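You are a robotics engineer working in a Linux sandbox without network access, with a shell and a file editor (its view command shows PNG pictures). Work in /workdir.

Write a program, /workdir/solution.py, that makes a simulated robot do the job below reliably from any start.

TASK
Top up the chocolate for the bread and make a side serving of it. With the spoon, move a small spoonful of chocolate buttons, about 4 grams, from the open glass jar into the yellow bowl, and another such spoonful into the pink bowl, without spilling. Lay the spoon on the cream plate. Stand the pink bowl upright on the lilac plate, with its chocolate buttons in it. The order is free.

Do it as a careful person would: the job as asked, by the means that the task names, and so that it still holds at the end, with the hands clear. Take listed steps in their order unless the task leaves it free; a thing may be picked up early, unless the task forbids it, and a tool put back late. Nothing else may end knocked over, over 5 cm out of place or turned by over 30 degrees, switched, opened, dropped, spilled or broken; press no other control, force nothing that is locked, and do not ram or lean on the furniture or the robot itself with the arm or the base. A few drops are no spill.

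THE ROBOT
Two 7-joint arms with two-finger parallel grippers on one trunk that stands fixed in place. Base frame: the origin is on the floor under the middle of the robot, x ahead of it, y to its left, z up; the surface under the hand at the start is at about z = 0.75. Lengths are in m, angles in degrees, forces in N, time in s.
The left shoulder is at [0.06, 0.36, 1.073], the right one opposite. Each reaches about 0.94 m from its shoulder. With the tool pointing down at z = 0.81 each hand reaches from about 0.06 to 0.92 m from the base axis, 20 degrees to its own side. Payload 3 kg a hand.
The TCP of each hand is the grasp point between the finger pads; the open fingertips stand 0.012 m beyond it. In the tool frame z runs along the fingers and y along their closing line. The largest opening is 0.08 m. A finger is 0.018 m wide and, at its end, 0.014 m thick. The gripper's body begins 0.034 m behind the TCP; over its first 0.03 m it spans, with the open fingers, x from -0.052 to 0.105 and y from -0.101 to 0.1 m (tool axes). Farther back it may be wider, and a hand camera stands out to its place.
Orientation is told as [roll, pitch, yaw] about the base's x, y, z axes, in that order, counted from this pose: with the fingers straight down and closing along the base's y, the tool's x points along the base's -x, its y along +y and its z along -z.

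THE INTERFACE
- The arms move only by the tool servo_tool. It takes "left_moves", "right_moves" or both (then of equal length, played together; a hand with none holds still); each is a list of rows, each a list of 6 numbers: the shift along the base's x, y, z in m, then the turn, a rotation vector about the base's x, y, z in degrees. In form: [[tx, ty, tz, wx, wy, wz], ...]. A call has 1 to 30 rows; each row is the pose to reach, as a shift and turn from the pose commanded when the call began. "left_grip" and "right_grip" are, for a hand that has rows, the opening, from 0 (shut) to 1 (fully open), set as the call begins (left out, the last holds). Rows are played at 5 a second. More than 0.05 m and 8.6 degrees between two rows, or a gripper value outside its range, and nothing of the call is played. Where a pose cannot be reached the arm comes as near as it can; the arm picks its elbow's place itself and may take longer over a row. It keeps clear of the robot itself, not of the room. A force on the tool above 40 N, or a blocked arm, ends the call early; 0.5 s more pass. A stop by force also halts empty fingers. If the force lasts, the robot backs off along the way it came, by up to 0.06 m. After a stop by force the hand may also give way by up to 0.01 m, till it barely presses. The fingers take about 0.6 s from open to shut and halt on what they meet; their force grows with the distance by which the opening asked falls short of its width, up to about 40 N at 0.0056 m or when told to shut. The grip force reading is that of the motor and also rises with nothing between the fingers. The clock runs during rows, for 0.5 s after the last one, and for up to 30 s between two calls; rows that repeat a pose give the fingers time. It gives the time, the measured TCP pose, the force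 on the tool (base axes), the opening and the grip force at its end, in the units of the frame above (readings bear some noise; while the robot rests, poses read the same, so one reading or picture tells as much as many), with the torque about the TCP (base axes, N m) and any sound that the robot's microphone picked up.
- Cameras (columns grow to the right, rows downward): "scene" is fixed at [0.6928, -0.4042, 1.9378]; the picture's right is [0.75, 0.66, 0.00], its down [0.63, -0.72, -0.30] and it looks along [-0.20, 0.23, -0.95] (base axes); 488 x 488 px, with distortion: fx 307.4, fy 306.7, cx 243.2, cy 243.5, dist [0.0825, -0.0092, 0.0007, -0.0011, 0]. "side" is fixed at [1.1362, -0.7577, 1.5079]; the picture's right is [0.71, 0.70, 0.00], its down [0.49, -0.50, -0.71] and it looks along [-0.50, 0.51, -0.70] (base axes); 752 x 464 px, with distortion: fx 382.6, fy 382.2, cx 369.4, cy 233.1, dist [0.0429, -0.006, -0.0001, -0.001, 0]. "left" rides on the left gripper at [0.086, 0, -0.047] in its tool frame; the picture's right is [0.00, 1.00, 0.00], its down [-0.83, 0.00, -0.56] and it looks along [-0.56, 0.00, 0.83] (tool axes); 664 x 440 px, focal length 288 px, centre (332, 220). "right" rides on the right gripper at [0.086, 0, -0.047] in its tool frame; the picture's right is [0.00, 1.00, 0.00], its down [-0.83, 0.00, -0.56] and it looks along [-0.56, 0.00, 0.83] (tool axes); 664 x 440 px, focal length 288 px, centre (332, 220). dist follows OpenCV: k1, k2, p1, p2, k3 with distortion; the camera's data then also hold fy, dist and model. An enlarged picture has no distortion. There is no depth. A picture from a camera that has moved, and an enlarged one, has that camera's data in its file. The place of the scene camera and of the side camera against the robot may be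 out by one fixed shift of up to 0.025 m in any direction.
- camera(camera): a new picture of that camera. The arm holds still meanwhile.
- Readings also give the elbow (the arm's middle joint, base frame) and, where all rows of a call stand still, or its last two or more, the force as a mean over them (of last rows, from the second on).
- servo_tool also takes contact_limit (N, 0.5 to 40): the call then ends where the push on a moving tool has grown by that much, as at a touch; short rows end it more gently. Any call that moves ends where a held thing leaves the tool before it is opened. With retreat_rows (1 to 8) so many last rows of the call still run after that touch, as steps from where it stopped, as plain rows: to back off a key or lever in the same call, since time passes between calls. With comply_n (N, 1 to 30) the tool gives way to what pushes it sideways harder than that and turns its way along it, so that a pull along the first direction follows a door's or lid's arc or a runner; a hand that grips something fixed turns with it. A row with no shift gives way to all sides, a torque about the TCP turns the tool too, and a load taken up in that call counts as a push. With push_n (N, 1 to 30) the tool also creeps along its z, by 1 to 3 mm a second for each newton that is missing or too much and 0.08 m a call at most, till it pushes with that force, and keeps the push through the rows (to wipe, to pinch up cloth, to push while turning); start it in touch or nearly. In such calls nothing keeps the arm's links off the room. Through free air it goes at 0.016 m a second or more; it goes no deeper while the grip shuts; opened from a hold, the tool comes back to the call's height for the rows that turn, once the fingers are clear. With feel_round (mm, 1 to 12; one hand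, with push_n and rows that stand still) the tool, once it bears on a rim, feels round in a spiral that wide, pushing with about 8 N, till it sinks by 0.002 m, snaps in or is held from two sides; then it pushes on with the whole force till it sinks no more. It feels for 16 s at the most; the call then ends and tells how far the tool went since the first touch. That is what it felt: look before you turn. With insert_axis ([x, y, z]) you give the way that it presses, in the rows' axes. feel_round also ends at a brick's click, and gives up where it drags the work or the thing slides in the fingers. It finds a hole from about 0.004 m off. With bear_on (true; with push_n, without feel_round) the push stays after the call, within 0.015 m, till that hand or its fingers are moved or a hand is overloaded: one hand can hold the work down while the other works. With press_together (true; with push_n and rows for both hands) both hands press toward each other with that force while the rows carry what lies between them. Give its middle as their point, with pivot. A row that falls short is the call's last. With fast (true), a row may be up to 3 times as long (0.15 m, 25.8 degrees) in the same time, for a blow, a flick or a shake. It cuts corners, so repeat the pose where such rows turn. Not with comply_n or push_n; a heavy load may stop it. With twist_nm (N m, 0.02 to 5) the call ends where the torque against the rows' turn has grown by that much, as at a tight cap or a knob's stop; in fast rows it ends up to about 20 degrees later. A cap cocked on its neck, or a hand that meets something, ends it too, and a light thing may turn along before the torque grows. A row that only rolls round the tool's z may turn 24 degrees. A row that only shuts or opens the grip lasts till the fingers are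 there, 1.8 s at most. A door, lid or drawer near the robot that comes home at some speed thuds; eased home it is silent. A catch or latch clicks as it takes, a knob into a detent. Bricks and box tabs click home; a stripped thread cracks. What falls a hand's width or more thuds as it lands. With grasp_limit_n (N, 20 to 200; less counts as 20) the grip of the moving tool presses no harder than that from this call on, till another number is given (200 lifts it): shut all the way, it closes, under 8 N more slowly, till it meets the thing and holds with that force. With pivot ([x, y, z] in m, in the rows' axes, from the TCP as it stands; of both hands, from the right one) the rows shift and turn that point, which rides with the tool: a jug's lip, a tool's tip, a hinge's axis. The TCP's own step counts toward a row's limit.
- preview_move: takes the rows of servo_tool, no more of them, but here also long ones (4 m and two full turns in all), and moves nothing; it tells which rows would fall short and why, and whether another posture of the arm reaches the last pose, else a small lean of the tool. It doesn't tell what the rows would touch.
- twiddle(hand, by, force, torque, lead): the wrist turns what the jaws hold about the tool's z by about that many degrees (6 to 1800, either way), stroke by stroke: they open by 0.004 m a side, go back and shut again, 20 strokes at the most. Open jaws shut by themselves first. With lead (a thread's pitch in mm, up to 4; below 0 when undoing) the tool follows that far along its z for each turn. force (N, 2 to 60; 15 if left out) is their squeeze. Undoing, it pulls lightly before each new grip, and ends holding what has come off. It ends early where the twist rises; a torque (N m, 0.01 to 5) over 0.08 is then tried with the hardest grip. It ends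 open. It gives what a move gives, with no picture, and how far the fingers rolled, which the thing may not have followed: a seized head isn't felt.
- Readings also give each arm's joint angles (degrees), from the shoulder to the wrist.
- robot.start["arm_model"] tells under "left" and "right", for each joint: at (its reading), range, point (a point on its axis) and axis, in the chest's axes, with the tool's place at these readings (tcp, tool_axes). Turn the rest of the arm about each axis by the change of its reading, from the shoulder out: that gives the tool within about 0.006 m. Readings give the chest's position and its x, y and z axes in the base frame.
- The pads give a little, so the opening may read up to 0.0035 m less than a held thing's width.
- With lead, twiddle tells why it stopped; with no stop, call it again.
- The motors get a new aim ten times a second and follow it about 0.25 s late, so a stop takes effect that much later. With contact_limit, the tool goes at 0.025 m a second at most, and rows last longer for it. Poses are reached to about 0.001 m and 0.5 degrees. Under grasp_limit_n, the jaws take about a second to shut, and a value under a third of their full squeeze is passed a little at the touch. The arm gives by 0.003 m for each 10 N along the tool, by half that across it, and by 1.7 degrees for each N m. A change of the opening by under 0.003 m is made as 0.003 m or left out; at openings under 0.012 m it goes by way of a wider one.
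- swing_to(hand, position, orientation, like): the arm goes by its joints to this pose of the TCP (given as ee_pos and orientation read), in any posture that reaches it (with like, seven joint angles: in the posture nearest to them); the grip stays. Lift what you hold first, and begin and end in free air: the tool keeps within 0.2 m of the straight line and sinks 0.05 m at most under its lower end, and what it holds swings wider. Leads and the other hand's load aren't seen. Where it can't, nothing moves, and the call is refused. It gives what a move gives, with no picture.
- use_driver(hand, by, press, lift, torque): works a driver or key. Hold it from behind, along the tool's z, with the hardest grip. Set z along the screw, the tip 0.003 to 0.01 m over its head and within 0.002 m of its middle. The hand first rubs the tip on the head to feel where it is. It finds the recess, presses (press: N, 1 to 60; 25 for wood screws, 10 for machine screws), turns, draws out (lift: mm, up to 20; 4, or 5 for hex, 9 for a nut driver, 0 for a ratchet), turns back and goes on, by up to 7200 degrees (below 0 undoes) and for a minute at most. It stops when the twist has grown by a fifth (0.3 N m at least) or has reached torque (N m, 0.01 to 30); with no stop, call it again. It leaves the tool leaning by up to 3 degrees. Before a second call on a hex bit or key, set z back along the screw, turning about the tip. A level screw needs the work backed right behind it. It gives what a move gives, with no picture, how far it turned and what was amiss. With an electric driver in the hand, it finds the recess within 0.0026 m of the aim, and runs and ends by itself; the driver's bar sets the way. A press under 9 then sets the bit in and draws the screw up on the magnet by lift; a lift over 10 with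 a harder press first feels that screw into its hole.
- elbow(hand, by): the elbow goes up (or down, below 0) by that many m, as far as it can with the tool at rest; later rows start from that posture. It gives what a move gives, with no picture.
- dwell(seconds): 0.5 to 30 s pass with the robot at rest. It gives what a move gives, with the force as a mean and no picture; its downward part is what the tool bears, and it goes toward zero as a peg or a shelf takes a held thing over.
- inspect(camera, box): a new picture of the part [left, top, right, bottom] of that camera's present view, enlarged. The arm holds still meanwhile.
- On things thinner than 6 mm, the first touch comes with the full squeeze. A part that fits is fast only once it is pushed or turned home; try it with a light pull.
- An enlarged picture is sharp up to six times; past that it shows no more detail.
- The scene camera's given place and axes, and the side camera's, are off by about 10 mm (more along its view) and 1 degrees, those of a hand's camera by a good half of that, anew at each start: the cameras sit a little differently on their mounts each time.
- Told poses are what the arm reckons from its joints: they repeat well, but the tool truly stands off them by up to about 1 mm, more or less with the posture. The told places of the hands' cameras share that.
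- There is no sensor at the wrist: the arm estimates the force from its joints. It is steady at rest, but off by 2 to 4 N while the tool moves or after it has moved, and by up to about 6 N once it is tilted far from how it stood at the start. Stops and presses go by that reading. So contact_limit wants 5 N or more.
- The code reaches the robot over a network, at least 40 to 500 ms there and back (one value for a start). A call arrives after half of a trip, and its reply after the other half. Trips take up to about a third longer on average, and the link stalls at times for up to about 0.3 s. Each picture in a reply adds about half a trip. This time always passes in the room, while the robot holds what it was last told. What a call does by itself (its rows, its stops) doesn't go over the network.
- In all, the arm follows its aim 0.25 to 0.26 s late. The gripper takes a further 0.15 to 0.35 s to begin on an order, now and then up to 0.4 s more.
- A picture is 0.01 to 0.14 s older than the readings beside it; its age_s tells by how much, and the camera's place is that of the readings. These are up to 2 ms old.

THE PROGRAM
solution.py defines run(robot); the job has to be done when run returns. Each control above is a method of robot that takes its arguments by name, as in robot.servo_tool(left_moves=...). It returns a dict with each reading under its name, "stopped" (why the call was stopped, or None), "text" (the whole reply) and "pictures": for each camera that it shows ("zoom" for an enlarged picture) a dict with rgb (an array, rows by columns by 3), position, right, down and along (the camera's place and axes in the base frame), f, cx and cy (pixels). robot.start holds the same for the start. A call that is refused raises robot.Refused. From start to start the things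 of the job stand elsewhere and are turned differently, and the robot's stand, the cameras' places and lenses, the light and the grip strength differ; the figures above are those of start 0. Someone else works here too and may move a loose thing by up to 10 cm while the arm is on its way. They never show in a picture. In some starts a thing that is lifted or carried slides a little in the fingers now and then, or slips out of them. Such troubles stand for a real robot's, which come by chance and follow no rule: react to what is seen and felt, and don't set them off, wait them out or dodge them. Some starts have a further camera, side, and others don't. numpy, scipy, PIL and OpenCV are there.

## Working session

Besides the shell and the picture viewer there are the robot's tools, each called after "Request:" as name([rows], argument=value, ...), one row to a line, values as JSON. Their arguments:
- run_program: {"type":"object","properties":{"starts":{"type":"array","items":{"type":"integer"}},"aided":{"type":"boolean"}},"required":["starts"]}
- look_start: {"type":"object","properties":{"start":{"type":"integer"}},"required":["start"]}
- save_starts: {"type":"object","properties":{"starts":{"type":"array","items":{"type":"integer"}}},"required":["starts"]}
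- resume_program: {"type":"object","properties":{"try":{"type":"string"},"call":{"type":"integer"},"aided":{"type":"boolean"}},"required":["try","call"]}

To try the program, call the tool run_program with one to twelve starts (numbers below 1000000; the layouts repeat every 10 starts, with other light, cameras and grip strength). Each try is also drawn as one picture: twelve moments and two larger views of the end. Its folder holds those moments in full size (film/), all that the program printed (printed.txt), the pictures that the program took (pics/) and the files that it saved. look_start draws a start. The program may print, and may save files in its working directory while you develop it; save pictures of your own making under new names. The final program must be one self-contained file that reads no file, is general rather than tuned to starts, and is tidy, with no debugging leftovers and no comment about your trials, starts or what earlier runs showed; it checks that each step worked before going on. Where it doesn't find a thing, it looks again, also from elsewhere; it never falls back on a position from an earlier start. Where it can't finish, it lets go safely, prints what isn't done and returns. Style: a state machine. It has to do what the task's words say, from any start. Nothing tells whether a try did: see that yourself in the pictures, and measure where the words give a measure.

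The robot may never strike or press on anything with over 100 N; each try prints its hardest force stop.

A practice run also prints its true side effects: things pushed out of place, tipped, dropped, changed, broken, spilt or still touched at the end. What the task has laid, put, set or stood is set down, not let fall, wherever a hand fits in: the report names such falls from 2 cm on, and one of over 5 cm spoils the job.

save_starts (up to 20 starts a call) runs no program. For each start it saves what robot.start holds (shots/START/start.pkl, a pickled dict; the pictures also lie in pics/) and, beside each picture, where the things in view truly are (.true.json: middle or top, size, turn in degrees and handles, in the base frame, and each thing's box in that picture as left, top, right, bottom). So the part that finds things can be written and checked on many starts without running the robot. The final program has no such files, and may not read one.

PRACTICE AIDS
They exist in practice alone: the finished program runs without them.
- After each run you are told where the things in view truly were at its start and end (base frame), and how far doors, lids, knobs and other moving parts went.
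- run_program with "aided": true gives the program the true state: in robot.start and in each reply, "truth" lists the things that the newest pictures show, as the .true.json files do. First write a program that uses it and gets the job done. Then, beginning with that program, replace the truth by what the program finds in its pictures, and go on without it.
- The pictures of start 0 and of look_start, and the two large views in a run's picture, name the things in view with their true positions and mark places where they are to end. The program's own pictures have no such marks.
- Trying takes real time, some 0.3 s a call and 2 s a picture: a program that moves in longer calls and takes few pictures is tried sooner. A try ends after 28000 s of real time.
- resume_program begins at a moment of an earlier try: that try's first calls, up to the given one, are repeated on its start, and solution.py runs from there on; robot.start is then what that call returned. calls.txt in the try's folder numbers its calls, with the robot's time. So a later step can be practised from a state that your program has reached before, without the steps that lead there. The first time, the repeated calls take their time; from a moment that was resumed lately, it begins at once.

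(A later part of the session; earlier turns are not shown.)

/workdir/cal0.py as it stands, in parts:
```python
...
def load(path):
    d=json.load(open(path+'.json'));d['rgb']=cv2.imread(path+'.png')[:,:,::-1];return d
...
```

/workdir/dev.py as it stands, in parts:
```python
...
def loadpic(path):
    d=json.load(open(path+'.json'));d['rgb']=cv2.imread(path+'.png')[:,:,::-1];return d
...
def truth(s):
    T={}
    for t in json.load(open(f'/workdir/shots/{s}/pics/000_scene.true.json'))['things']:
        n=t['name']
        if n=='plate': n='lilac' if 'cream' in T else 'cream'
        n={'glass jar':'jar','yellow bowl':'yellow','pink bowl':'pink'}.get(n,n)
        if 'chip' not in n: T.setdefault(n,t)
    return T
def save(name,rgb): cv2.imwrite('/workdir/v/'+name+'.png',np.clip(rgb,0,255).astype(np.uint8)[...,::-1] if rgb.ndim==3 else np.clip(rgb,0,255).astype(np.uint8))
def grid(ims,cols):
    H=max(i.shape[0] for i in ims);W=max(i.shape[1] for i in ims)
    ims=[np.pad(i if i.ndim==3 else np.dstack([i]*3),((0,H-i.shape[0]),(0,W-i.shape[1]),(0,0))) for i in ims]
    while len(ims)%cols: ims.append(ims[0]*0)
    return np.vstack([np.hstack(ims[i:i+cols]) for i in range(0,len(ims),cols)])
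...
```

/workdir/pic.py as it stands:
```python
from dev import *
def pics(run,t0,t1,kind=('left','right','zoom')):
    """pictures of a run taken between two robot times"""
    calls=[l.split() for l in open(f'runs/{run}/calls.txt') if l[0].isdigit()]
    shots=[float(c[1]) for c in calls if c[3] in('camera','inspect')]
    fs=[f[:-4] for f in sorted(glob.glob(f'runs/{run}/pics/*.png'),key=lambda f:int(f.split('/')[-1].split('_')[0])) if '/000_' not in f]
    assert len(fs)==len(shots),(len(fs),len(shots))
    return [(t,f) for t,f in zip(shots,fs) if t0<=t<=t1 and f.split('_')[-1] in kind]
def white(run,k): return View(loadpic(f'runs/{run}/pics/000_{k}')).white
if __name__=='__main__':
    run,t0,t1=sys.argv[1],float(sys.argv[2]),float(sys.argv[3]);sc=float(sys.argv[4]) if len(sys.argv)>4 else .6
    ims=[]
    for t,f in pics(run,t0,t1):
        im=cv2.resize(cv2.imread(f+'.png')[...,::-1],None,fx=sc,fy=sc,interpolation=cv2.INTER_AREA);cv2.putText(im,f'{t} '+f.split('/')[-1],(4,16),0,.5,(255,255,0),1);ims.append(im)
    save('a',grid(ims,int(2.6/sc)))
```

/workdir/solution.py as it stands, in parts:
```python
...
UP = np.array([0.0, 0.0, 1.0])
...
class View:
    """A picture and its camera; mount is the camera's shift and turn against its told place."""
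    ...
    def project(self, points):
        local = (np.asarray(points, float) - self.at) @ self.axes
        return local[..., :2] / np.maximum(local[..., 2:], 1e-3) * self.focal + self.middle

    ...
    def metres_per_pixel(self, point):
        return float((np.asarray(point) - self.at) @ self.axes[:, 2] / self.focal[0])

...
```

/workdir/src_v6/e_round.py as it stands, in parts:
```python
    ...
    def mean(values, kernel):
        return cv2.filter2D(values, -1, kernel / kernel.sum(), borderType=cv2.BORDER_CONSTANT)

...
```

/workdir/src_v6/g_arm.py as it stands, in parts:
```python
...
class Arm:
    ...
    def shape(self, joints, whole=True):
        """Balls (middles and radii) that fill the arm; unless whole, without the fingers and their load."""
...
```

Request:
run_program(starts=[200,201,202,203,204,205,206,207,208,209,3012,4017])

```text
start 200: the program ran to its end; ended at 523 s after 256 calls; force stops 0; side effects: none; picture: runs/031_start200/film.png
truly, at the start (base frame, m): spoon middle [0.529, 0.21, 0.759], turned 92.0 degrees; glass jar middle [0.648, 0.356, 0.804], turned 43.0 degrees; yellow bowl middle [0.664, -0.089, 0.775], turned 168.0 degrees; pink bowl middle [0.392, -0.055, 0.775], turned 50.0 degrees; plate middle [0.453, -0.373, 0.759], turned 118.0 degrees; plate middle [0.891, -0.424, 0.759], turned -126.0 degrees; chocolate chip middle [0.661, -0.107, 0.759], turned 109.0 degrees; chocolate chip middle [0.678, -0.102, 0.759], turned 168.0 degrees; chocolate chip middle [0.657, -0.094, 0.759], turned 165.0 degrees; chocolate chip middle [0.643, -0.085, 0.759], turned 130.0 degrees; chocolate chip middle [0.695, -0.092, 0.76], turned -135.0 degrees; chocolate chip middle [0.666, -0.085, 0.759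], turned 80.0 degrees; chocolate chip middle [0.644, -0.075, 0.762], turned 54.0 degrees; chocolate chip middle [0.656, -0.077, 0.759], turned -134.0 degrees; chocolate chip middle [0.635, -0.075, 0.76], turned -123.0 degrees; chocolate chip middle [0.656, -0.065, 0.769], turned -35.0 degrees
truly, at the end (base frame, m): spoon middle [0.43, -0.368, 0.772], turned -15.0 degrees; glass jar middle [0.648, 0.356, 0.804], turned 43.0 degrees; yellow bowl middle [0.664, -0.089, 0.775], turned 168.0 degrees; pink bowl middle [0.891, -0.426, 0.785], turned 170.0 degrees; plate middle [0.453, -0.373, 0.759], turned 118.0 degrees; plate middle [0.891, -0.424, 0.759], turned -126.0 degrees
Done: a spoonful into the yellow bowl (it got about 3.5 g)
Done: a spoonful into the pink bowl (it got about 3.5 g)
Done: the spoon on the cream plate
Done: the pink bowl on the lilac plate, with its buttons in it

start 201: the program ran to its end; ended at 834 s after 343 calls; force stops 0; side effects: none; picture: runs/031_start201/film.png
truly, at the start (base frame, m): spoon middle [0.406, 0.185, 0.759], turned -21.0 degrees; glass jar middle [0.64, 0.45, 0.804], turned 99.0 degrees; yellow bowl middle [0.606, 0.036, 0.775], turned -90.0 degrees; pink bowl middle [0.353, 0.005, 0.775], turned 24.0 degrees; plate middle [0.435, -0.343, 0.759], turned -14.0 degrees; plate middle [0.851, -0.228, 0.759], turned 88.0 degrees; chocolate chip middle [0.602, 0.067, 0.76], turned -33.0 degrees; chocolate chip middle [0.589, 0.052, 0.76], turned -25.0 degrees; chocolate chip middle [0.578, 0.047, 0.76], turned -50.0 degrees; chocolate chip middle [0.615, 0.053, 0.759], turned -90.0 degrees; chocolate chip middle [0.568, 0.025, 0.767], turned -122.0 degrees; chocolate chip middle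 [0.576, 0.028, 0.764], turned -18.0 degrees; chocolate chip middle [0.577, 0.036, 0.76], turned 175.0 degrees; chocolate chip middle [0.584, 0.023, 0.769], turned 67.0 degrees; chocolate chip middle [0.578, 0.016, 0.773], turned -26.0 degrees; chocolate chip middle [0.602, 0.038, 0.759], turned -179.0 degrees
truly, at the end (base frame, m): spoon middle [0.41, -0.336, 0.772], turned -15.0 degrees; glass jar middle [0.64, 0.446, 0.804], turned 98.0 degrees; yellow bowl middle [0.606, 0.036, 0.775], turned -90.0 degrees; pink bowl middle [0.853, -0.229, 0.785], turned -72.0 degrees; plate middle [0.435, -0.343, 0.759], turned -14.0 degrees; plate middle [0.851, -0.228, 0.759], turned 88.0 degrees
fetch_spoon: the right arm was stopped: stopped in row 6 (right hand): the held thing left the tool; the commanded pose is now the measured one
Done: a spoonful into the yellow bowl (it got about 3.5 g)
Done: a spoonful into the pink bowl (it got about 4.2 g)
Done: the spoon on the cream plate
Done: the pink bowl on the lilac plate, with its buttons in it

start 202: the program ran to its end; ended at 550 s after 274 calls; force stops 0; side effects: none; picture: runs/031_start202/film.png
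truly, at the start (base frame, m): spoon middle [0.381, 0.19, 0.759], turned -61.0 degrees; glass jar middle [0.535, 0.208, 0.804], turned 140.0 degrees; yellow bowl middle [0.556, -0.063, 0.775], turned -90.0 degrees; pink bowl middle [0.395, -0.054, 0.775], turned -11.0 degrees; plate middle [0.453, -0.443, 0.759], turned -93.0 degrees; plate middle [0.752, -0.362, 0.759], turned -119.0 degrees; chocolate chip middle [0.552, -0.033, 0.76], turned -33.0 degrees; chocolate chip middle [0.528, -0.084, 0.773], turned -26.0 degrees; chocolate chip middle [0.539, -0.048, 0.76], turned -25.0 degrees; chocolate chip middle [0.528, -0.053, 0.76], turned -50.0 degrees; chocolate chip middle [0.69, 0.023, 0.777], turned -166.0 degrees; chocolate chip middle [0.565, -0.047, 0.759], turned -90.0 degrees; chocolate chip middle [0.548, -0.095, 0.76], turned -21.0 degrees; chocolate chip middle [0.534, -0.077, 0.769], turned 67.0 degrees; chocolate chip middle [0.518, -0.075, 0.767], turned -122.0 degrees; chocolate chip middle [0.546, -0.086, 0.762], turned 156.0 degrees
truly, at the end (base frame, m): spoon middle [0.43, -0.437, 0.772], turned -15.0 degrees; glass jar middle [0.535, 0.206, 0.804], turned 140.0 degrees; yellow bowl middle [0.556, -0.063, 0.775], turned -90.0 degrees; pink bowl middle [0.753, -0.362, 0.785], turned -10.0 degrees; plate middle [0.453, -0.443, 0.759], turned -93.0 degrees; plate middle [0.752, -0.362, 0.759], turned -119.0 degrees
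fetch_spoon: the spoon is not in the fingers
Done: a spoonful into the yellow bowl (it got about 4.2 g)
Done: a spoonful into the pink bowl (it got about 4.2 g)
Done: the spoon on the cream plate
Done: the pink bowl on the lilac plate, with its buttons in it

start 203: the program ran to its end; ended at 599 s after 288 calls; force stops 0; side effects: none; picture: runs/031_start203/film.png
truly, at the start (base frame, m): spoon middle [0.465, 0.255, 0.759], turned -113.0 degrees; glass jar middle [0.59, 0.331, 0.804], turned 104.0 degrees; yellow bowl middle [0.467, 0.053, 0.775], turned -36.0 degrees; pink bowl middle [0.345, -0.225, 0.775], turned 123.0 degrees; plate middle [0.555, -0.167, 0.759], turned 16.0 degrees; plate middle [0.739, -0.453, 0.759], turned -98.0 degrees; chocolate chip middle [0.477, 0.068, 0.759], turned -95.0 degrees; chocolate chip middle [0.459, 0.07, 0.759], turned -36.0 degrees; chocolate chip middle [0.475, 0.054, 0.759], turned -39.0 degrees; chocolate chip middle [0.44, 0.068, 0.76], turned 21.0 degrees; chocolate chip middle [0.463, 0.05, 0.759], turned -124.0 degrees; chocolate chip middle [0.484, 0.04, 0.759], turned -74.0 degrees; chocolate chip middle [0.468, 0.018, 0.773], turned 29.0 degrees; chocolate chip middle [0.465, 0.027, 0.769], turned 120.0 degrees; chocolate chip middle [0.48, 0.031, 0.762], turned -150.0 degrees; chocolate chip middle [0.47, 0.038, 0.759], turned 22.0 degrees
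truly, at the end (base frame, m): spoon middle [0.529, -0.161, 0.772], turned -15.0 degrees; glass jar middle [0.59, 0.329, 0.804], turned 104.0 degrees; yellow bowl middle [0.467, 0.053, 0.775], turned -36.0 degrees; pink bowl middle [0.738, -0.454, 0.785], turned 143.0 degrees; plate middle [0.555, -0.167, 0.759], turned 16.0 degrees; plate middle [0.739, -0.453, 0.759], turned -98.0 degrees
Done: a spoonful into the yellow bowl (it got about 4.2 g)
Done: a spoonful into the pink bowl (it got about 3.5 g)
Done: the spoon on the cream plate
Done: the pink bowl on the lilac plate, with its buttons in it

start 204: the program ran to its end; ended at 622 s after 289 calls; force stops 0; side effects: none; picture: runs/031_start204/film.png
truly, at the start (base frame, m): spoon middle [0.422, 0.238, 0.759], turned 89.0 degrees; glass jar middle [0.667, 0.27, 0.804], turned 103.0 degrees; yellow bowl middle [0.636, -0.08, 0.775], turned -84.0 degrees; pink bowl middle [0.38, -0.028, 0.775], turned 36.0 degrees; plate middle [0.504, -0.297, 0.759], turned -120.0 degrees; plate middle [0.783, -0.358, 0.759], turned 128.0 degrees; chocolate chip middle [0.611, -0.104, 0.773], turned -19.0 degrees; chocolate chip middle [0.6, -0.094, 0.767], turned -121.0 degrees; chocolate chip middle [0.616, -0.095, 0.769], turned 72.0 degrees; chocolate chip middle [0.608, -0.091, 0.764], turned -12.0 degrees; chocolate chip middle [0.631, -0.113, 0.76], turned -15.0 degrees; chocolate chip middle [0.628, -0.104, 0.762], turned 162.0 degrees; chocolate chip middle [0.62, -0.095, 0.759], turned -124.0 degrees; chocolate chip middle [0.638, -0.102, 0.759], turned -122.0 degrees; chocolate chip middle [0.627, -0.092, 0.759], turned -26.0 degrees; chocolate chip middle [0.608, -0.084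, 0.76], turned -179.0 degrees
truly, at the end (base frame, m): spoon middle [0.481, -0.29, 0.772], turned -15.0 degrees; glass jar middle [0.667, 0.269, 0.804], turned 103.0 degrees; yellow bowl middle [0.636, -0.08, 0.775], turned -84.0 degrees; pink bowl middle [0.784, -0.358, 0.785], turned -29.0 degrees; plate middle [0.504, -0.297, 0.759], turned -120.0 degrees; plate middle [0.783, -0.358, 0.759], turned 128.0 degrees
Done: a spoonful into the yellow bowl (it got about 4.2 g)
Done: a spoonful into the pink bowl (it got about 4.2 g)
Done: the spoon on the cream plate
Done: the pink bowl on the lilac plate, with its buttons in it

start 205: the program ran to its end; ended at 615 s after 279 calls; force stops 0; side effects: none; picture: runs/031_start205/film.png
truly, at the start (base frame, m): spoon middle [0.342, 0.181, 0.759], turned -79.0 degrees; glass jar middle [0.703, 0.314, 0.804], turned 52.0 degrees; yellow bowl middle [0.61, 0.012, 0.775], turned 59.0 degrees; pink bowl middle [0.388, -0.092, 0.775], turned -95.0 degrees; plate middle [0.458, -0.313, 0.759], turned 154.0 degrees; plate middle [0.767, -0.453, 0.759], turned 3.0 degrees; chocolate chip middle [0.74, 0.073, 0.777], turned -166.0 degrees; chocolate chip middle [0.751, 0.071, 0.779], turned -147.0 degrees; chocolate chip middle [0.756, 0.078, 0.777], turned 117.0 degrees; chocolate chip middle [0.772, 0.086, 0.777], turned 97.0 degrees; chocolate chip middle [0.763, 0.068, 0.777], turned 141.0 degrees; chocolate chip middle [0.753, 0.056, 0.777], turned 18.0 degrees; chocolate chip middle [0.742, 0.047, 0.777], turned 84.0 degrees; chocolate chip middle [0.773, 0.067, 0.779], turned 137.0 degrees; chocolate chip middle [0.769, 0.059, 0.777], turned -77.0 degrees; chocolate chip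 middle [0.764, 0.05, 0.777], turned 122.0 degrees
truly, at the end (base frame, m): spoon middle [0.435, -0.306, 0.772], turned -15.0 degrees; glass jar middle [0.703, 0.313, 0.804], turned 52.0 degrees; yellow bowl middle [0.61, 0.012, 0.775], turned 59.0 degrees; pink bowl middle [0.767, -0.454, 0.785], turned -54.0 degrees; plate middle [0.458, -0.313, 0.759], turned 154.0 degrees; plate middle [0.767, -0.453, 0.759], turned 3.0 degrees
Done: a spoonful into the yellow bowl (it got about 3.5 g)
Done: a spoonful into the pink bowl (it got about 3.5 g)
Done: the spoon on the cream plate
Done: the pink bowl on the lilac plate, with its buttons in it

start 206: the program ran to its end; ended at 454 s after 218 calls; force stops 0; side effects: none; picture: runs/031_start206/film.png
truly, at the start (base frame, m): spoon middle [0.433, 0.225, 0.759], turned -28.0 degrees; glass jar middle [0.557, 0.454, 0.804], turned 107.0 degrees; yellow bowl middle [0.617, 0.018, 0.775], turned 88.0 degrees; pink bowl middle [0.442, 0.033, 0.775], turned 55.0 degrees; plate middle [0.471, -0.264, 0.759], turned 39.0 degrees; plate middle [0.75, -0.299, 0.759], turned 18.0 degrees; chocolate chip middle [0.62, -0.013, 0.76], turned 145.0 degrees; chocolate chip middle [0.726, -0.053, 0.765], turned -29.0 degrees; chocolate chip middle [0.755, -0.055, 0.777], turned 10.0 degrees; chocolate chip middle [0.774, -0.061, 0.779], turned -80.0 degrees; chocolate chip middle [0.766, -0.054, 0.777], turned 96.0 degrees; chocolate chip middle [0.607, 0.002, 0.759], turned 88.0 degrees; chocolate chip middle [0.633, 0.002, 0.76], turned 154.0 degrees; chocolate chip middle [0.747, -0.02, 0.777], turned 155.0 degrees; chocolate chip middle [0.763, -0.04, 0.777], turned 98.0 degrees; chocolate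 chip middle [0.644, 0.006, 0.76], turned 128.0 degrees
truly, at the end (base frame, m): spoon middle [0.446, -0.258, 0.772], turned -15.0 degrees; glass jar middle [0.557, 0.454, 0.804], turned 107.0 degrees; yellow bowl middle [0.617, 0.018, 0.775], turned 88.0 degrees; pink bowl middle [0.753, -0.297, 0.785], turned 54.0 degrees; plate middle [0.471, -0.264, 0.759], turned 39.0 degrees; plate middle [0.75, -0.299, 0.759], turned 18.0 degrees
Done: a spoonful into the yellow bowl (it got about 4.2 g)
Done: a spoonful into the pink bowl (it got about 4.2 g)
Done: the spoon on the cream plate
Done: the pink bowl on the lilac plate, with its buttons in it

start 207: the program ran to its end; ended at 431 s after 201 calls; force stops 0; side effects: none; picture: runs/031_start207/film.png
truly, at the start (base frame, m): spoon middle [0.416, 0.23, 0.759], turned 18.0 degrees; glass jar middle [0.678, 0.238, 0.804], turned 34.0 degrees; yellow bowl middle [0.632, -0.018, 0.775], turned -44.0 degrees; pink bowl middle [0.388, -0.086, 0.775], turned 39.0 degrees; plate middle [0.452, -0.317, 0.759], turned 123.0 degrees; plate middle [0.935, -0.288, 0.759], turned -3.0 degrees; chocolate chip middle [0.79, 0.073, 0.777], turned -166.0 degrees; chocolate chip middle [0.801, 0.071, 0.779], turned -147.0 degrees; chocolate chip middle [0.806, 0.078, 0.777], turned 117.0 degrees; chocolate chip middle [0.628, -0.053, 0.773], turned 21.0 degrees; chocolate chip middle [0.775, 0.058, 0.766], turned 155.0 degrees; chocolate chip middle [0.822, 0.086, 0.777], turned 97.0 degrees; chocolate chip middle [0.792, 0.047, 0.777], turned 84.0 degrees; chocolate chip middle [0.803, 0.056, 0.777], turned 18.0 degrees; chocolate chip middle [0.813, 0.068, 0.777], turned 141.0 degrees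; chocolate chip middle [0.614, -0.052, 0.767], turned -81.0 degrees
truly, at the end (base frame, m): spoon middle [0.426, -0.31, 0.772], turned -15.0 degrees; glass jar middle [0.678, 0.235, 0.804], turned 34.0 degrees; yellow bowl middle [0.632, -0.018, 0.775], turned -44.0 degrees; pink bowl middle [0.937, -0.288, 0.785], turned 160.0 degrees; plate middle [0.452, -0.317, 0.759], turned 123.0 degrees; plate middle [0.935, -0.288, 0.759], turned -3.0 degrees
Done: a spoonful into the yellow bowl (it got about 4.2 g)
Done: a spoonful into the pink bowl (it got about 3.5 g)
Done: the spoon on the cream plate
Done: the pink bowl on the lilac plate, with its buttons in it

start 208: the program ran to its end; ended at 439 s after 237 calls; force stops 0; side effects: none; picture: runs/031_start208/film.png
truly, at the start (base frame, m): spoon middle [0.373, 0.258, 0.759], turned 49.0 degrees; glass jar middle [0.582, 0.299, 0.804], turned -87.0 degrees; yellow bowl middle [0.556, -0.013, 0.775], turned -90.0 degrees; pink bowl middle [0.293, -0.049, 0.775], turned -49.0 degrees; plate middle [0.4, -0.367, 0.759], turned 43.0 degrees; plate middle [0.81, -0.365, 0.759], turned -64.0 degrees; chocolate chip middle [0.69, 0.073, 0.777], turned -166.0 degrees; chocolate chip middle [0.701, 0.071, 0.779], turned -147.0 degrees; chocolate chip middle [0.706, 0.078, 0.777], turned 117.0 degrees; chocolate chip middle [0.692, 0.047, 0.777], turned 85.0 degrees; chocolate chip middle [0.703, 0.057, 0.777], turned 18.0 degrees; chocolate chip middle [0.713, 0.068, 0.777], turned 141.0 degrees; chocolate chip middle [0.675, 0.058, 0.766], turned 155.0 degrees; chocolate chip middle [0.722, 0.086, 0.777], turned 97.0 degrees; chocolate chip middle [0.723, 0.067, 0.779],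 turned 137.0 degrees; chocolate chip middle [0.675, 0.047, 0.766], turned -94.0 degrees
truly, at the end (base frame, m): spoon middle [0.421, -0.355, 0.772], turned -150.0 degrees; glass jar middle [0.582, 0.297, 0.804], turned -88.0 degrees; yellow bowl middle [0.556, -0.013, 0.775], turned -90.0 degrees; pink bowl middle [0.812, -0.366, 0.785], turned -132.0 degrees; plate middle [0.4, -0.367, 0.759], turned 43.0 degrees; plate middle [0.81, -0.365, 0.759], turned -64.0 degrees
Done: a spoonful into the yellow bowl (it got about 3.5 g)
Done: a spoonful into the pink bowl (it got about 3.5 g)
Done: the spoon on the cream plate
Done: the pink bowl on the lilac plate, with its buttons in it

start 209: the program ran to its end; ended at 552 s after 281 calls; force stops 0; side effects: none; picture: runs/031_start209/film.png
truly, at the start (base frame, m): spoon middle [0.317, 0.321, 0.759], turned 104.0 degrees; glass jar middle [0.592, 0.412, 0.804], turned 34.0 degrees; yellow bowl middle [0.454, -0.023, 0.775], turned 88.0 degrees; pink bowl middle [0.409, 0.129, 0.775], turned 179.0 degrees; plate middle [0.34, -0.28, 0.759], turned 37.0 degrees; plate middle [0.634, -0.408, 0.759], turned -52.0 degrees; chocolate chip middle [0.705, -0.105, 0.777], turned 10.0 degrees; chocolate chip middle [0.697, -0.07, 0.777], turned 155.0 degrees; chocolate chip middle [0.676, -0.103, 0.765], turned -29.0 degrees; chocolate chip middle [0.708, -0.079, 0.777], turned -22.0 degrees; chocolate chip middle [0.716, -0.104, 0.777], turned 96.0 degrees; chocolate chip middle [0.713, -0.09, 0.777], turned 98.0 degrees; chocolate chip middle [0.724, -0.111, 0.779], turned -80.0 degrees; chocolate chip middle [0.708, -0.059, 0.777], turned -6.0 degrees; chocolate chip middle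 [0.713, -0.068, 0.777], turned -52.0 degrees; chocolate chip middle [0.721, -0.081, 0.776], turned -49.0 degrees
truly, at the end (base frame, m): spoon middle [0.312, -0.273, 0.772], turned -15.0 degrees; glass jar middle [0.592, 0.408, 0.804], turned 34.0 degrees; yellow bowl middle [0.454, -0.023, 0.775], turned 88.0 degrees; pink bowl middle [0.633, -0.408, 0.785], turned 178.0 degrees; plate middle [0.34, -0.28, 0.759], turned 37.0 degrees; plate middle [0.634, -0.408, 0.759], turned -52.0 degrees
truly, parts that move: kitchen scale tare button slides from 0 (shut) to 2 (open) mm: -0 at the start, -0 to -0 on the way, -0 at the end
Done: a spoonful into the yellow bowl (it got about 3.5 g)
Done: a spoonful into the pink bowl (it got about 3.5 g)
Done: the spoon on the cream plate
Done: the pink bowl on the lilac plate, with its buttons in it

start 3012: the program ran to its end; ended at 719 s after 363 calls; force stops 0; side effects: none; picture: runs/031_start3012/film.png
truly, at the start (base frame, m): spoon middle [0.381, 0.19, 0.759], turned -61.0 degrees; glass jar middle [0.535, 0.208, 0.804], turned 140.0 degrees; yellow bowl middle [0.556, -0.064, 0.775], turned -90.0 degrees; pink bowl middle [0.395, -0.054, 0.775], turned -11.0 degrees; plate middle [0.453, -0.443, 0.759], turned -93.0 degrees; plate middle [0.752, -0.362, 0.759], turned -119.0 degrees; chocolate chip middle [0.528, -0.084, 0.773], turned -26.0 degrees; chocolate chip middle [0.548, -0.095, 0.76], turned -21.0 degrees; chocolate chip middle [0.535, -0.089, 0.759], turned -169.0 degrees; chocolate chip middle [0.534, -0.077, 0.769], turned 67.0 degrees; chocolate chip middle [0.546, -0.086, 0.762], turned 156.0 degrees; chocolate chip middle [0.676, -0.153, 0.765], turned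 -29.0 degrees; chocolate chip middle [0.518, -0.075, 0.767], turned -122.0 degrees; chocolate chip middle [0.555, -0.085, 0.759], turned -128.0 degrees; chocolate chip middle [0.705, -0.155, 0.777], turned 10.0 degrees; chocolate chip middle [0.526, -0.072, 0.764], turned -18.0 degrees
truly, at the end (base frame, m): spoon middle [0.429, -0.436, 0.772], turned -15.0 degrees; glass jar middle [0.535, 0.207, 0.804], turned 140.0 degrees; yellow bowl middle [0.556, -0.064, 0.775], turned -90.0 degrees; pink bowl middle [0.752, -0.363, 0.785], turned -10.0 degrees; plate middle [0.453, -0.443, 0.759], turned -93.0 degrees; plate middle [0.752, -0.362, 0.759], turned -119.0 degrees
Done: a spoonful into the yellow bowl (it got about 4.2 g)
Done: a spoonful into the pink bowl (it got about 4.2 g)
Done: the spoon on the cream plate
Done: the pink bowl on the lilac plate, with its buttons in it

start 4017: the program ran to its end; ended at 619 s after 268 calls; force stops 0; side effects: none; picture: runs/031_start4017/film.png
truly, at the start (base frame, m): spoon middle [0.416, 0.23, 0.759], turned 18.0 degrees; glass jar middle [0.678, 0.238, 0.804], turned 34.0 degrees; yellow bowl middle [0.632, -0.018, 0.775], turned -44.0 degrees; pink bowl middle [0.388, -0.086, 0.775], turned 39.0 degrees; plate middle [0.452, -0.317, 0.759], turned 123.0 degrees; plate middle [0.935, -0.288, 0.759], turned -3.0 degrees; chocolate chip middle [0.628, -0.053, 0.773], turned 21.0 degrees; chocolate chip middle [0.614, -0.052, 0.767], turned -81.0 degrees; chocolate chip middle [0.626, -0.043, 0.769], turned 112.0 degrees; chocolate chip middle [0.618, -0.045, 0.764], turned 28.0 degrees; chocolate chip middle [0.636, -0.05, 0.759], turned -123.0 degrees; chocolate chip middle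 [0.776, -0.103, 0.765], turned -29.0 degrees; chocolate chip middle [0.649, -0.046, 0.76], turned 25.0 degrees; chocolate chip middle [0.629, -0.04, 0.759], turned -84.0 degrees; chocolate chip middle [0.641, -0.041, 0.762], turned -158.0 degrees; chocolate chip middle [0.79, 0.073, 0.777], turned -166.0 degrees
truly, at the end (base frame, m): spoon middle [0.428, -0.31, 0.772], turned -15.0 degrees; glass jar middle [0.678, 0.236, 0.804], turned 34.0 degrees; yellow bowl middle [0.632, -0.018, 0.775], turned -44.0 degrees; pink bowl middle [0.936, -0.287, 0.785], turned 160.0 degrees; plate middle [0.452, -0.317, 0.759], turned 123.0 degrees; plate middle [0.935, -0.288, 0.759], turned -3.0 degrees
Done: a spoonful into the yellow bowl (it got about 4.2 g)
Done: a spoonful into the pink bowl (it got about 4.2 g)
Done: the spoon on the cream plate
Done: the pink bowl on the lilac plate, with its buttons in it
```

```bash
cd /workdir && md5sum solution.py && ls runs/031_start200 runs/031_start200/film && ls runs/031_start200/pics | wc -l && cat > t23.py <<'E'
from pic import *
import re
R=sys.argv[1];ims=[]
for d in sorted(glob.glob(f'runs/{R}_*'),key=lambda d:int(d.split('start')[1])):
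    run=d[5:];s=int(run.split('start')[1]);T=truth(s%10)
    P=pics(run,0,1e9,('left','right'))
    c=np.r_[T['lilac']['centre'][:2],.7605]
    for t,f in P[::-1]:
        v=View(loadpic(f))
        if np.linalg.norm(v.project(c+UP*.048)-v.middle)<60 and np.linalg.norm(v.at-c)<.33 and v.axes[2,2]<-.85:
            u=v.project(c+UP*.008);r=int(.05/v.metres_per_pixel(c))
            im=cv2.getRectSubPix(v.rgb,(2*r,2*r),tuple(map(float,u)));im=cv2.resize(im,(400,400),interpolation=cv2.INTER_CUBIC)
            im=np.clip(im*(170/np.percentile(im,90)),0,255).astype(np.uint8)
            cv2.putText(im,f'{s} t={t}',(4,18),0,.6,(255,255,0),2);ims.append(im);break
    else: print('none',s)
save('a',grid(ims,4))
E
python t23.py 031
```

```text
61064cf4270d3fefb21d29b6f2bf259a  solution.py
runs/031_start200:
calls.txt
film
film.png
pics
printed.txt
solution.py

runs/031_start200/film:
00_0s.png
01_25s.png
02_48s.png
03_74s.png
04_103s.png
05_131s.png
06_170s.png
07_218s.png
08_282s.png
09_355s.png
10_438s.png
11_523s.png
172
```

View /workdir/v/a.png

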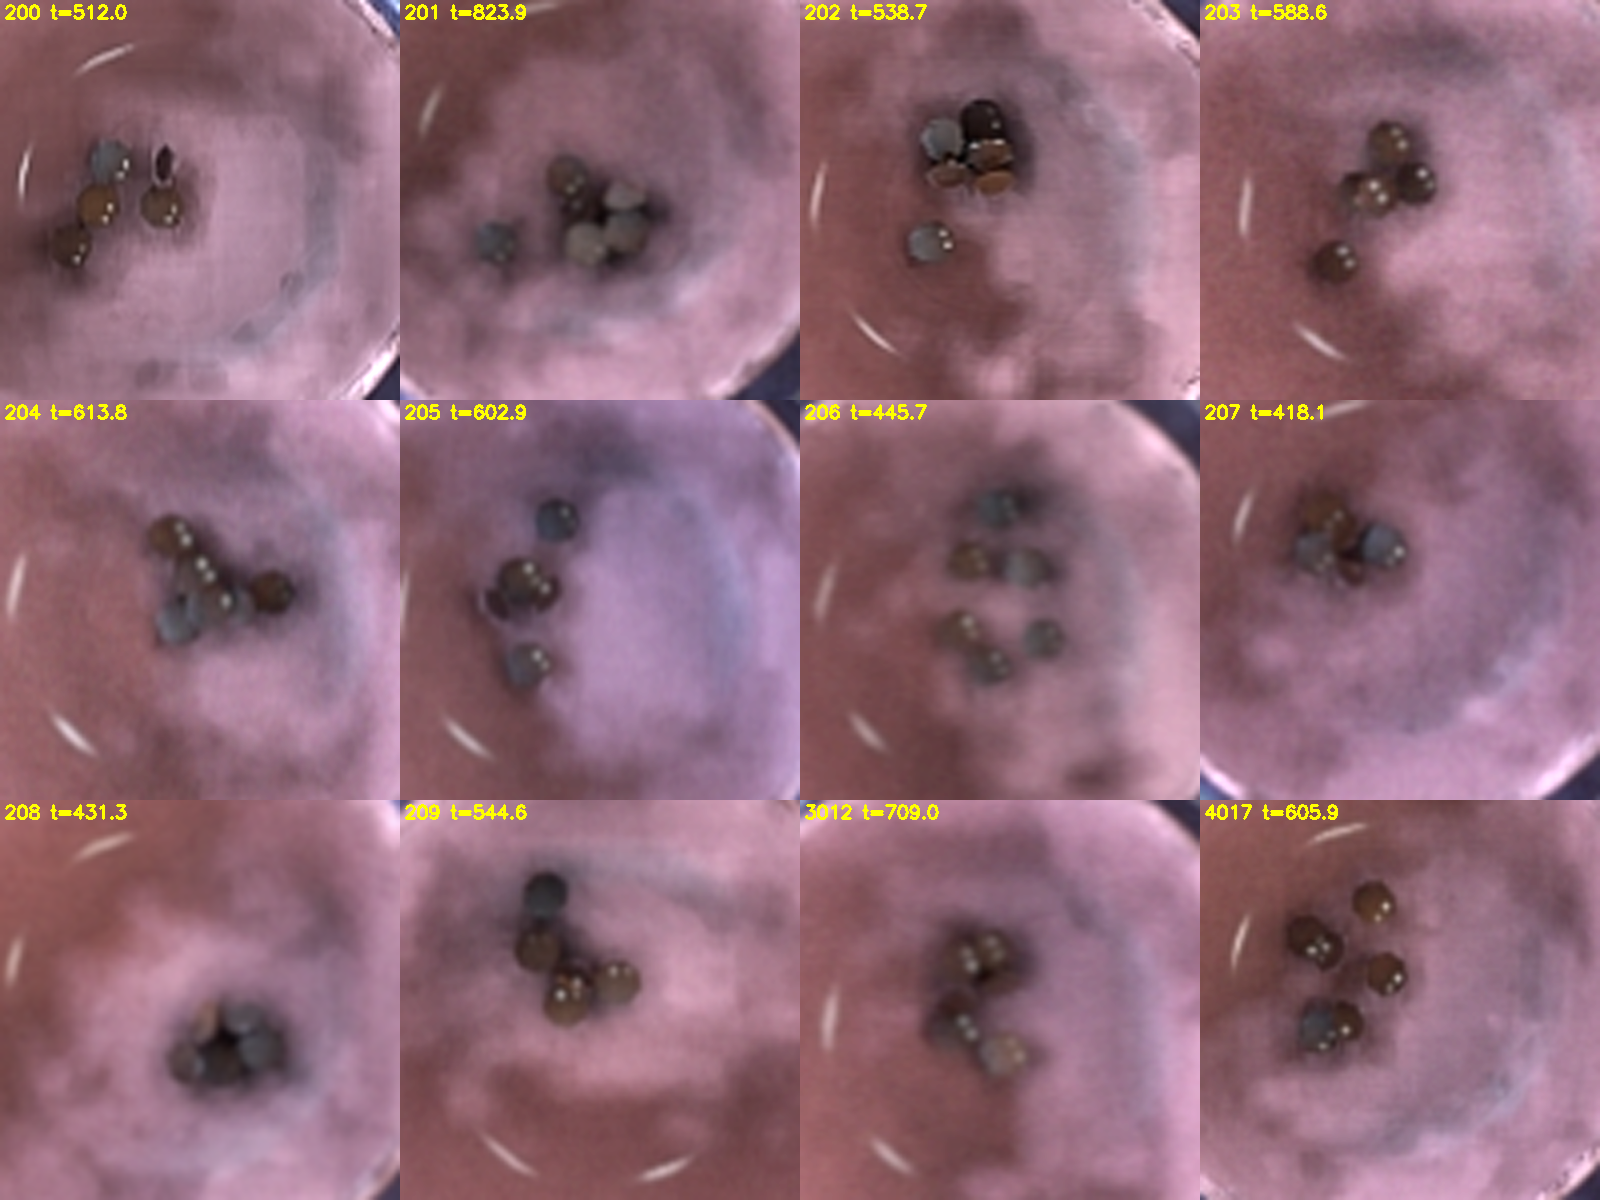

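```bash
cd /workdir && cat > t24.py <<'E'
from pic import *
R=sys.argv[1];ims=[]
for d in sorted(glob.glob(f'runs/{R}_*'),key=lambda d:int(d.split('start')[1])):
    run=d[5:];s=int(run.split('start')[1]);T=truth(s%10)
    P=[(t,f,json.load(open(f+'.json'))) for t,f in pics(run,0,1e9)]
    Z=[(t,f) for t,f,j in P if f.endswith('zoom') and j['f']>1000]
    Y=np.array(T['yellow']['centre']);J=np.array(T['jar']['centre'])
    def aim(j):
        p,a=np.array(j['position']),np.array(j['along']);return p
    # left-camera pictures taken low (spoon down in a bowl), after the first counting view
    L=[(t,np.array(j['position'])) for t,f,j in P if f.endswith('left') and Z[0][0]<t<Z[-1][0]]
    K=np.array(T['pink']['centre'])
    low=[(t,p) for t,p in L if p[2]<.99]
    groups=[]
    for t,p in low:
        k=sum(z[0]<t for z in Z)
        if not groups or groups[-1][0]!=k: groups.append((k,t,p))
    print(s,[(round(t),p.round(2).tolist()) for k,t,p in groups],'Y',Y[:2],'P',K[:2])
E
python t24.py 031
```

```text
200 [(170, [0.56, 0.63, 0.98]), (215, [0.58, 0.18, 0.98]), (282, [0.56, 0.62, 0.98]), (328, [0.56, 0.62, 0.98]), (372, [0.35, 0.23, 0.98])] Y [ 0.664 -0.089] P [ 0.392 -0.055]
201 [(267, [0.51, 0.7, 0.98]), (322, [0.51, 0.7, 0.98]), (377, [0.51, 0.7, 0.98]), (429, [0.51, 0.7, 0.98]), (483, [0.51, 0.7, 0.98]), (533, [0.52, 0.31, 0.98]), (612, [0.51, 0.7, 0.98]), (661, [0.37, 0.29, 0.98])] Y [0.606 0.037] P [0.353 0.005]
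202 [(272, [0.57, 0.22, 0.98]), (348, [0.45, 0.48, 0.98]), (394, [0.36, 0.23, 0.98])] Y [ 0.556 -0.064] P [ 0.395 -0.054]
203 [(168, [0.5, 0.6, 0.98]), (213, [0.5, 0.6, 0.98]), (258, [0.38, 0.32, 0.98]), (358, [0.5, 0.6, 0.98]), (404, [0.5, 0.6, 0.98]), (450, [0.31, 0.06, 0.98])] Y [0.467 0.053] P [ 0.345 -0.225]
204 [(167, [0.58, 0.53, 0.97]), (212, [0.51, 0.16, 0.97]), (282, [0.58, 0.53, 0.98]), (327, [0.58, 0.53, 0.97]), (377, [0.58, 0.53, 0.97]), (424, [0.58, 0.53, 0.97]), (469, [0.34, 0.24, 0.97])] Y [ 0.636 -0.08 ] P [ 0.38  -0.028]
205 [(189, [0.62, 0.58, 0.98]), (235, [0.52, 0.28, 0.98]), (309, [0.62, 0.58, 0.98]), (357, [0.62, 0.58, 0.98]), (406, [0.62, 0.58, 0.98]), (453, [0.35, 0.19, 0.98])] Y [0.61  0.012] P [ 0.388 -0.092]
206 [(179, [0.47, 0.72, 0.98]), (226, [0.53, 0.29, 0.98]), (296, [0.36, 0.3, 0.98])] Y [0.617 0.018] P [0.442 0.033]
207 [(191, [0.5, 0.23, 0.98]), (262, [0.35, 0.19, 0.98])] Y [ 0.632 -0.018] P [ 0.388 -0.086]
208 [(155, [0.5, 0.57, 0.97]), (196, [0.57, 0.27, 0.97]), (257, [0.5, 0.57, 0.98]), (299, [0.35, 0.23, 0.98])] Y [ 0.556 -0.013] P [ 0.293 -0.049]
209 [(159, [0.51, 0.68, 0.97]), (206, [0.51, 0.68, 0.97]), (248, [0.42, 0.25, 0.97]), (316, [0.51, 0.67, 0.97]), (359, [0.56, 0.36, 0.97])] Y [ 0.454 -0.023] P [0.409 0.129]
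3012 [(203, [0.45, 0.48, 0.98]), (249, [0.45, 0.48, 0.98]), (293, [0.45, 0.48, 0.98]), (338, [0.45, 0.48, 0.98]), (382, [0.45, 0.48, 0.98]), (426, [0.45, 0.48, 0.98]), (470, [0.45, 0.48, 0.98]), (513, [0.57, 0.22, 0.98]), (577, [0.36, 0.23, 0.98])] Y [ 0.556 -0.064] P [ 0.395 -0.054]
4017 [(194, [0.59, 0.51, 0.98]), (241, [0.5, 0.23, 0.98]), (349, [0.59, 0.51, 0.98]), (400, [0.59, 0.51, 0.97]), (448, [0.35, 0.19, 0.98])] Y [ 0.632 -0.018] P [ 0.388 -0.086]
```

```bash
cd /workdir && cat > t25.py <<'E'
from pic import *
TY={200:215,201:533,202:272,203:258,204:212,205:235,206:226,207:191,208:196,209:248,3012:513,4017:241}
rows=[]
for s,ty in TY.items():
    Z=[(t,f) for t,f in pics(f'031_start{s}',0,1e9,('zoom',)) if json.load(open(f+'.json'))['f']>1000]
    before=[z for z in Z if z[0]<ty][-3:];after=[z for z in Z if z[0]>ty][1:2]
    row=[]
    for t,f in before+after:
        im=cv2.imread(f+'.png')[...,::-1].astype(np.float32)
        b=cv2.GaussianBlur(np.log((im[...,0]+5)/(im[...,2]+5)),(0,0),3);b-=np.median(b)
        H,W=b.shape;m=np.zeros_like(b);m[60:H-60,150:W-150]=((b>.25)&(b<1.0)&(im.mean(2)<110))[60:H-60,150:W-150]
        if (t,f) in before:
            y,x=np.unravel_index(cv2.GaussianBlur(m,(0,0),30).argmax(),m.shape)
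        else: y,x=H//2-40,W//2
        k=230 if (t,f) in before else 330
        p=cv2.resize(cv2.getRectSubPix(im,(k,k),(float(x),float(y))),(240,240),interpolation=cv2.INTER_AREA)
        p=(255*np.clip(p/255*1.25,0,1)**.7).astype(np.uint8)
        cv2.putText(p,f'{s} '+('before' if (t,f) in before else 'after'),(4,16),0,.5,(255,0,0),2);row.append(p)
    rows.append(np.hstack(row))
save('a',grid(rows,2))
E
python t25.py
```

```text
(no output)
```

View /workdir/v/a.png

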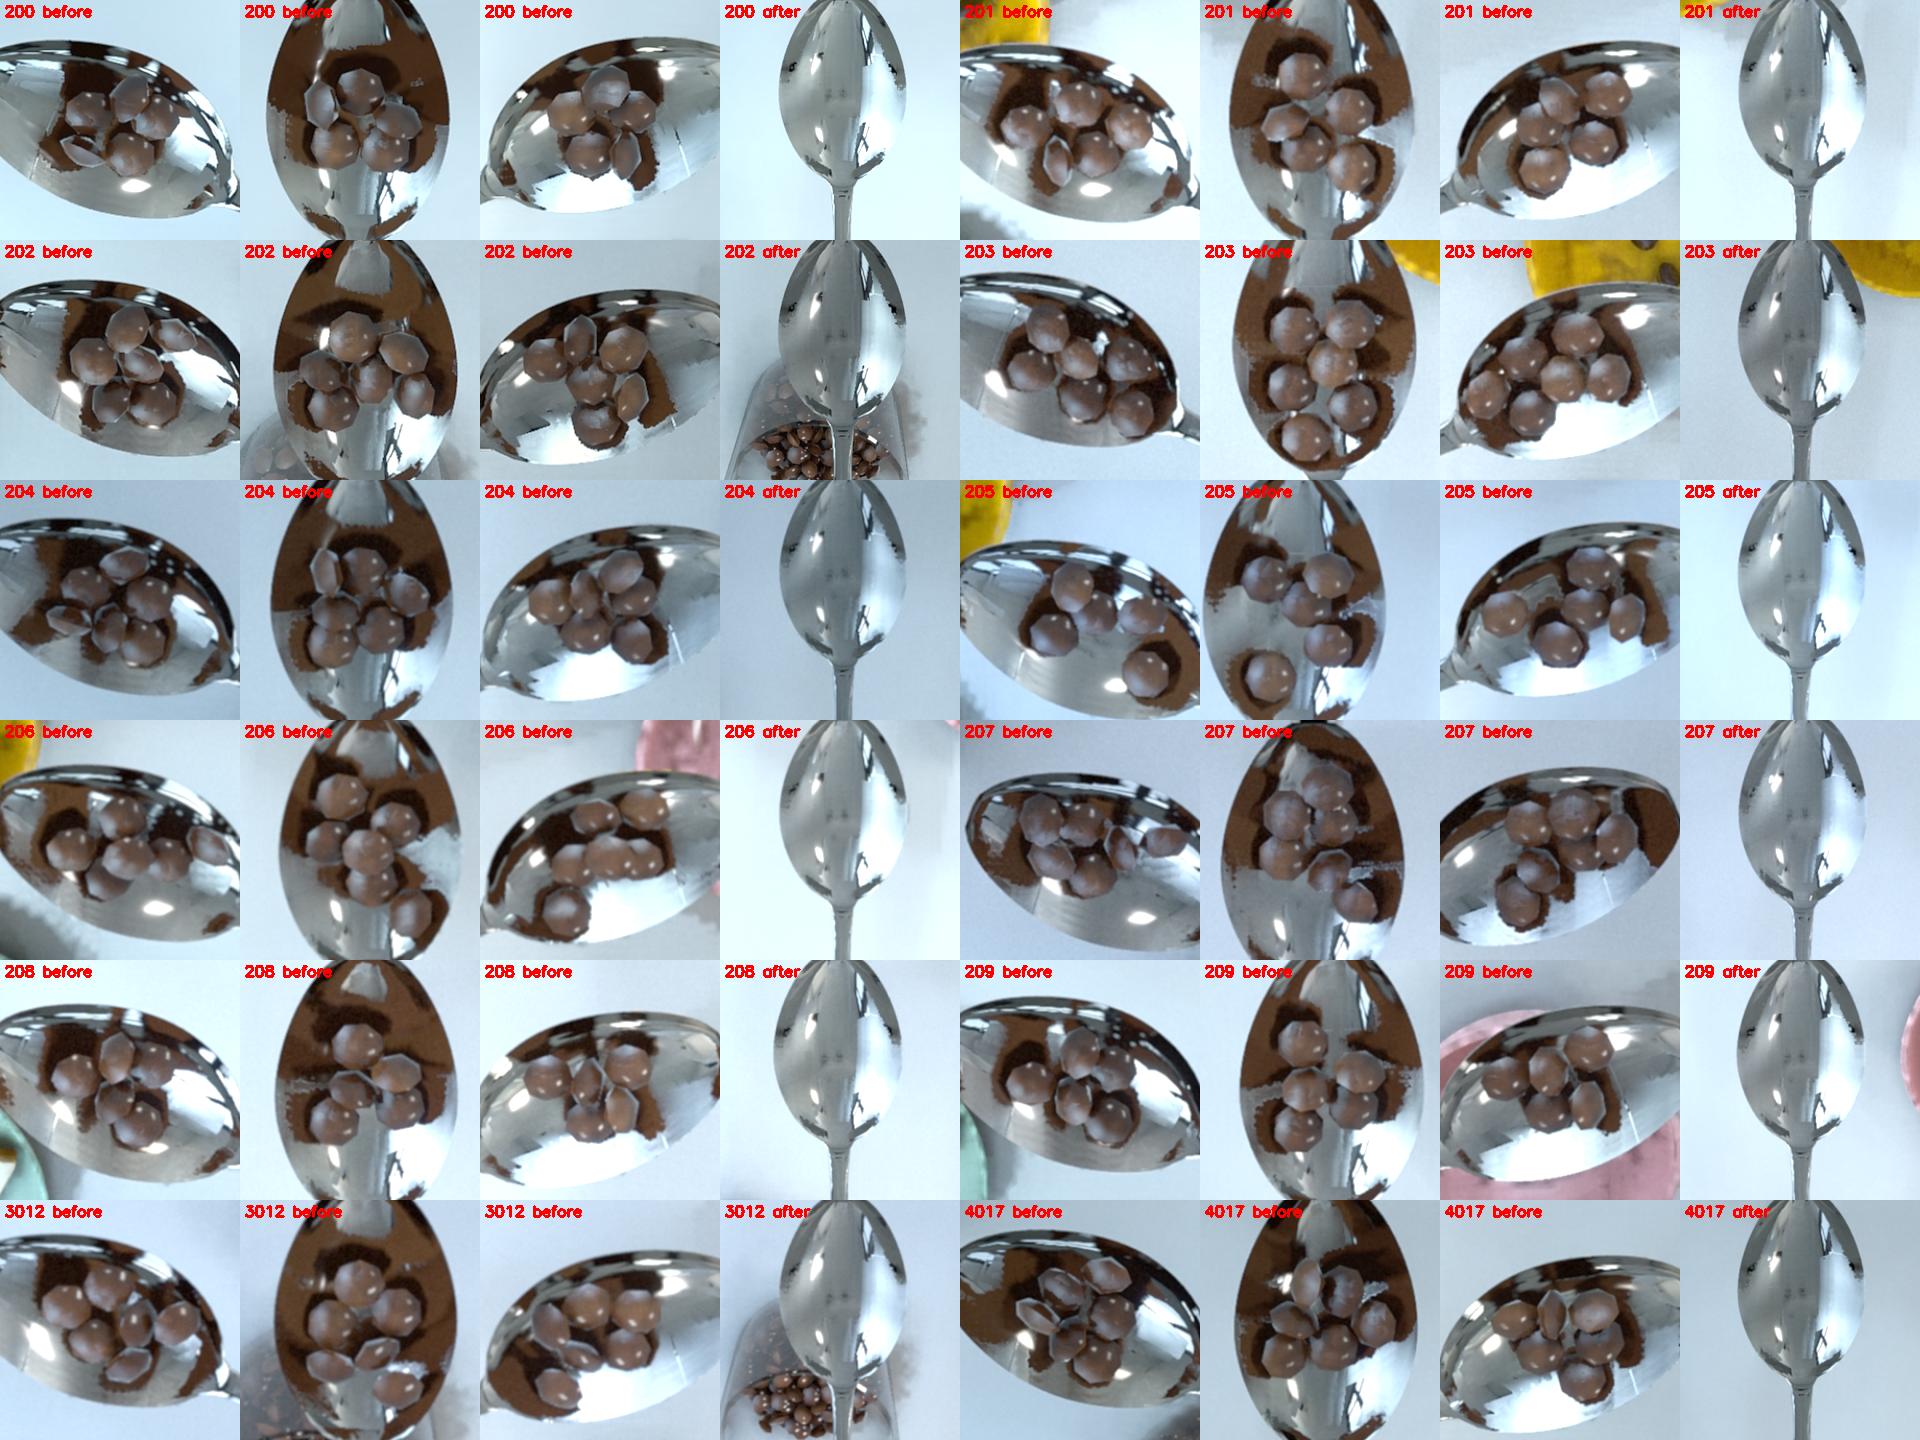

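```bash
cd /workdir && python - <<'E'
from pic import *
ims=[]
for d in sorted(glob.glob('runs/031_*'),key=lambda d:int(d.split('start')[1])):
    im=cv2.imread(sorted(glob.glob(d+'/film/*.png'))[-1])[...,::-1].copy()
    s=640/im.shape[1];im=cv2.resize(im,None,fx=s,fy=s,interpolation=cv2.INTER_AREA)
    cv2.putText(im,d[9:],(4,20),0,.7,(255,0,0),2);ims.append(im)
print(ims[0].shape);save('a',grid(ims,3))
ims=[]
for run,t0,t1 in(('031_start201',60,150),('031_start202',60,215)):
    P=[p for p in pics(run,t0,t1,('left','right'))]
    print(run,[t for t,f in P])
    for t,f in (P+[P[-1]]*10)[:10]:
        im=cv2.resize(cv2.imread(f+'.png')[...,::-1],None,fx=.52,fy=.52,interpolation=cv2.INTER_AREA);cv2.putText(im,f'{run[9:]} {t} '+f.split('_')[-1],(4,16),0,.5,(255,0,0),2);ims.append(im)
save('b',grid(ims,5))
E
```

```text
(400, 640, 3)
031_start201 [63.3, 72.8, 83.4, 88.2, 92.1, 103.6, 138.4]
031_start202 [60.8, 64.3, 68.4, 71.8, 77.1, 122.5, 128.1, 154.0, 181.4]
```

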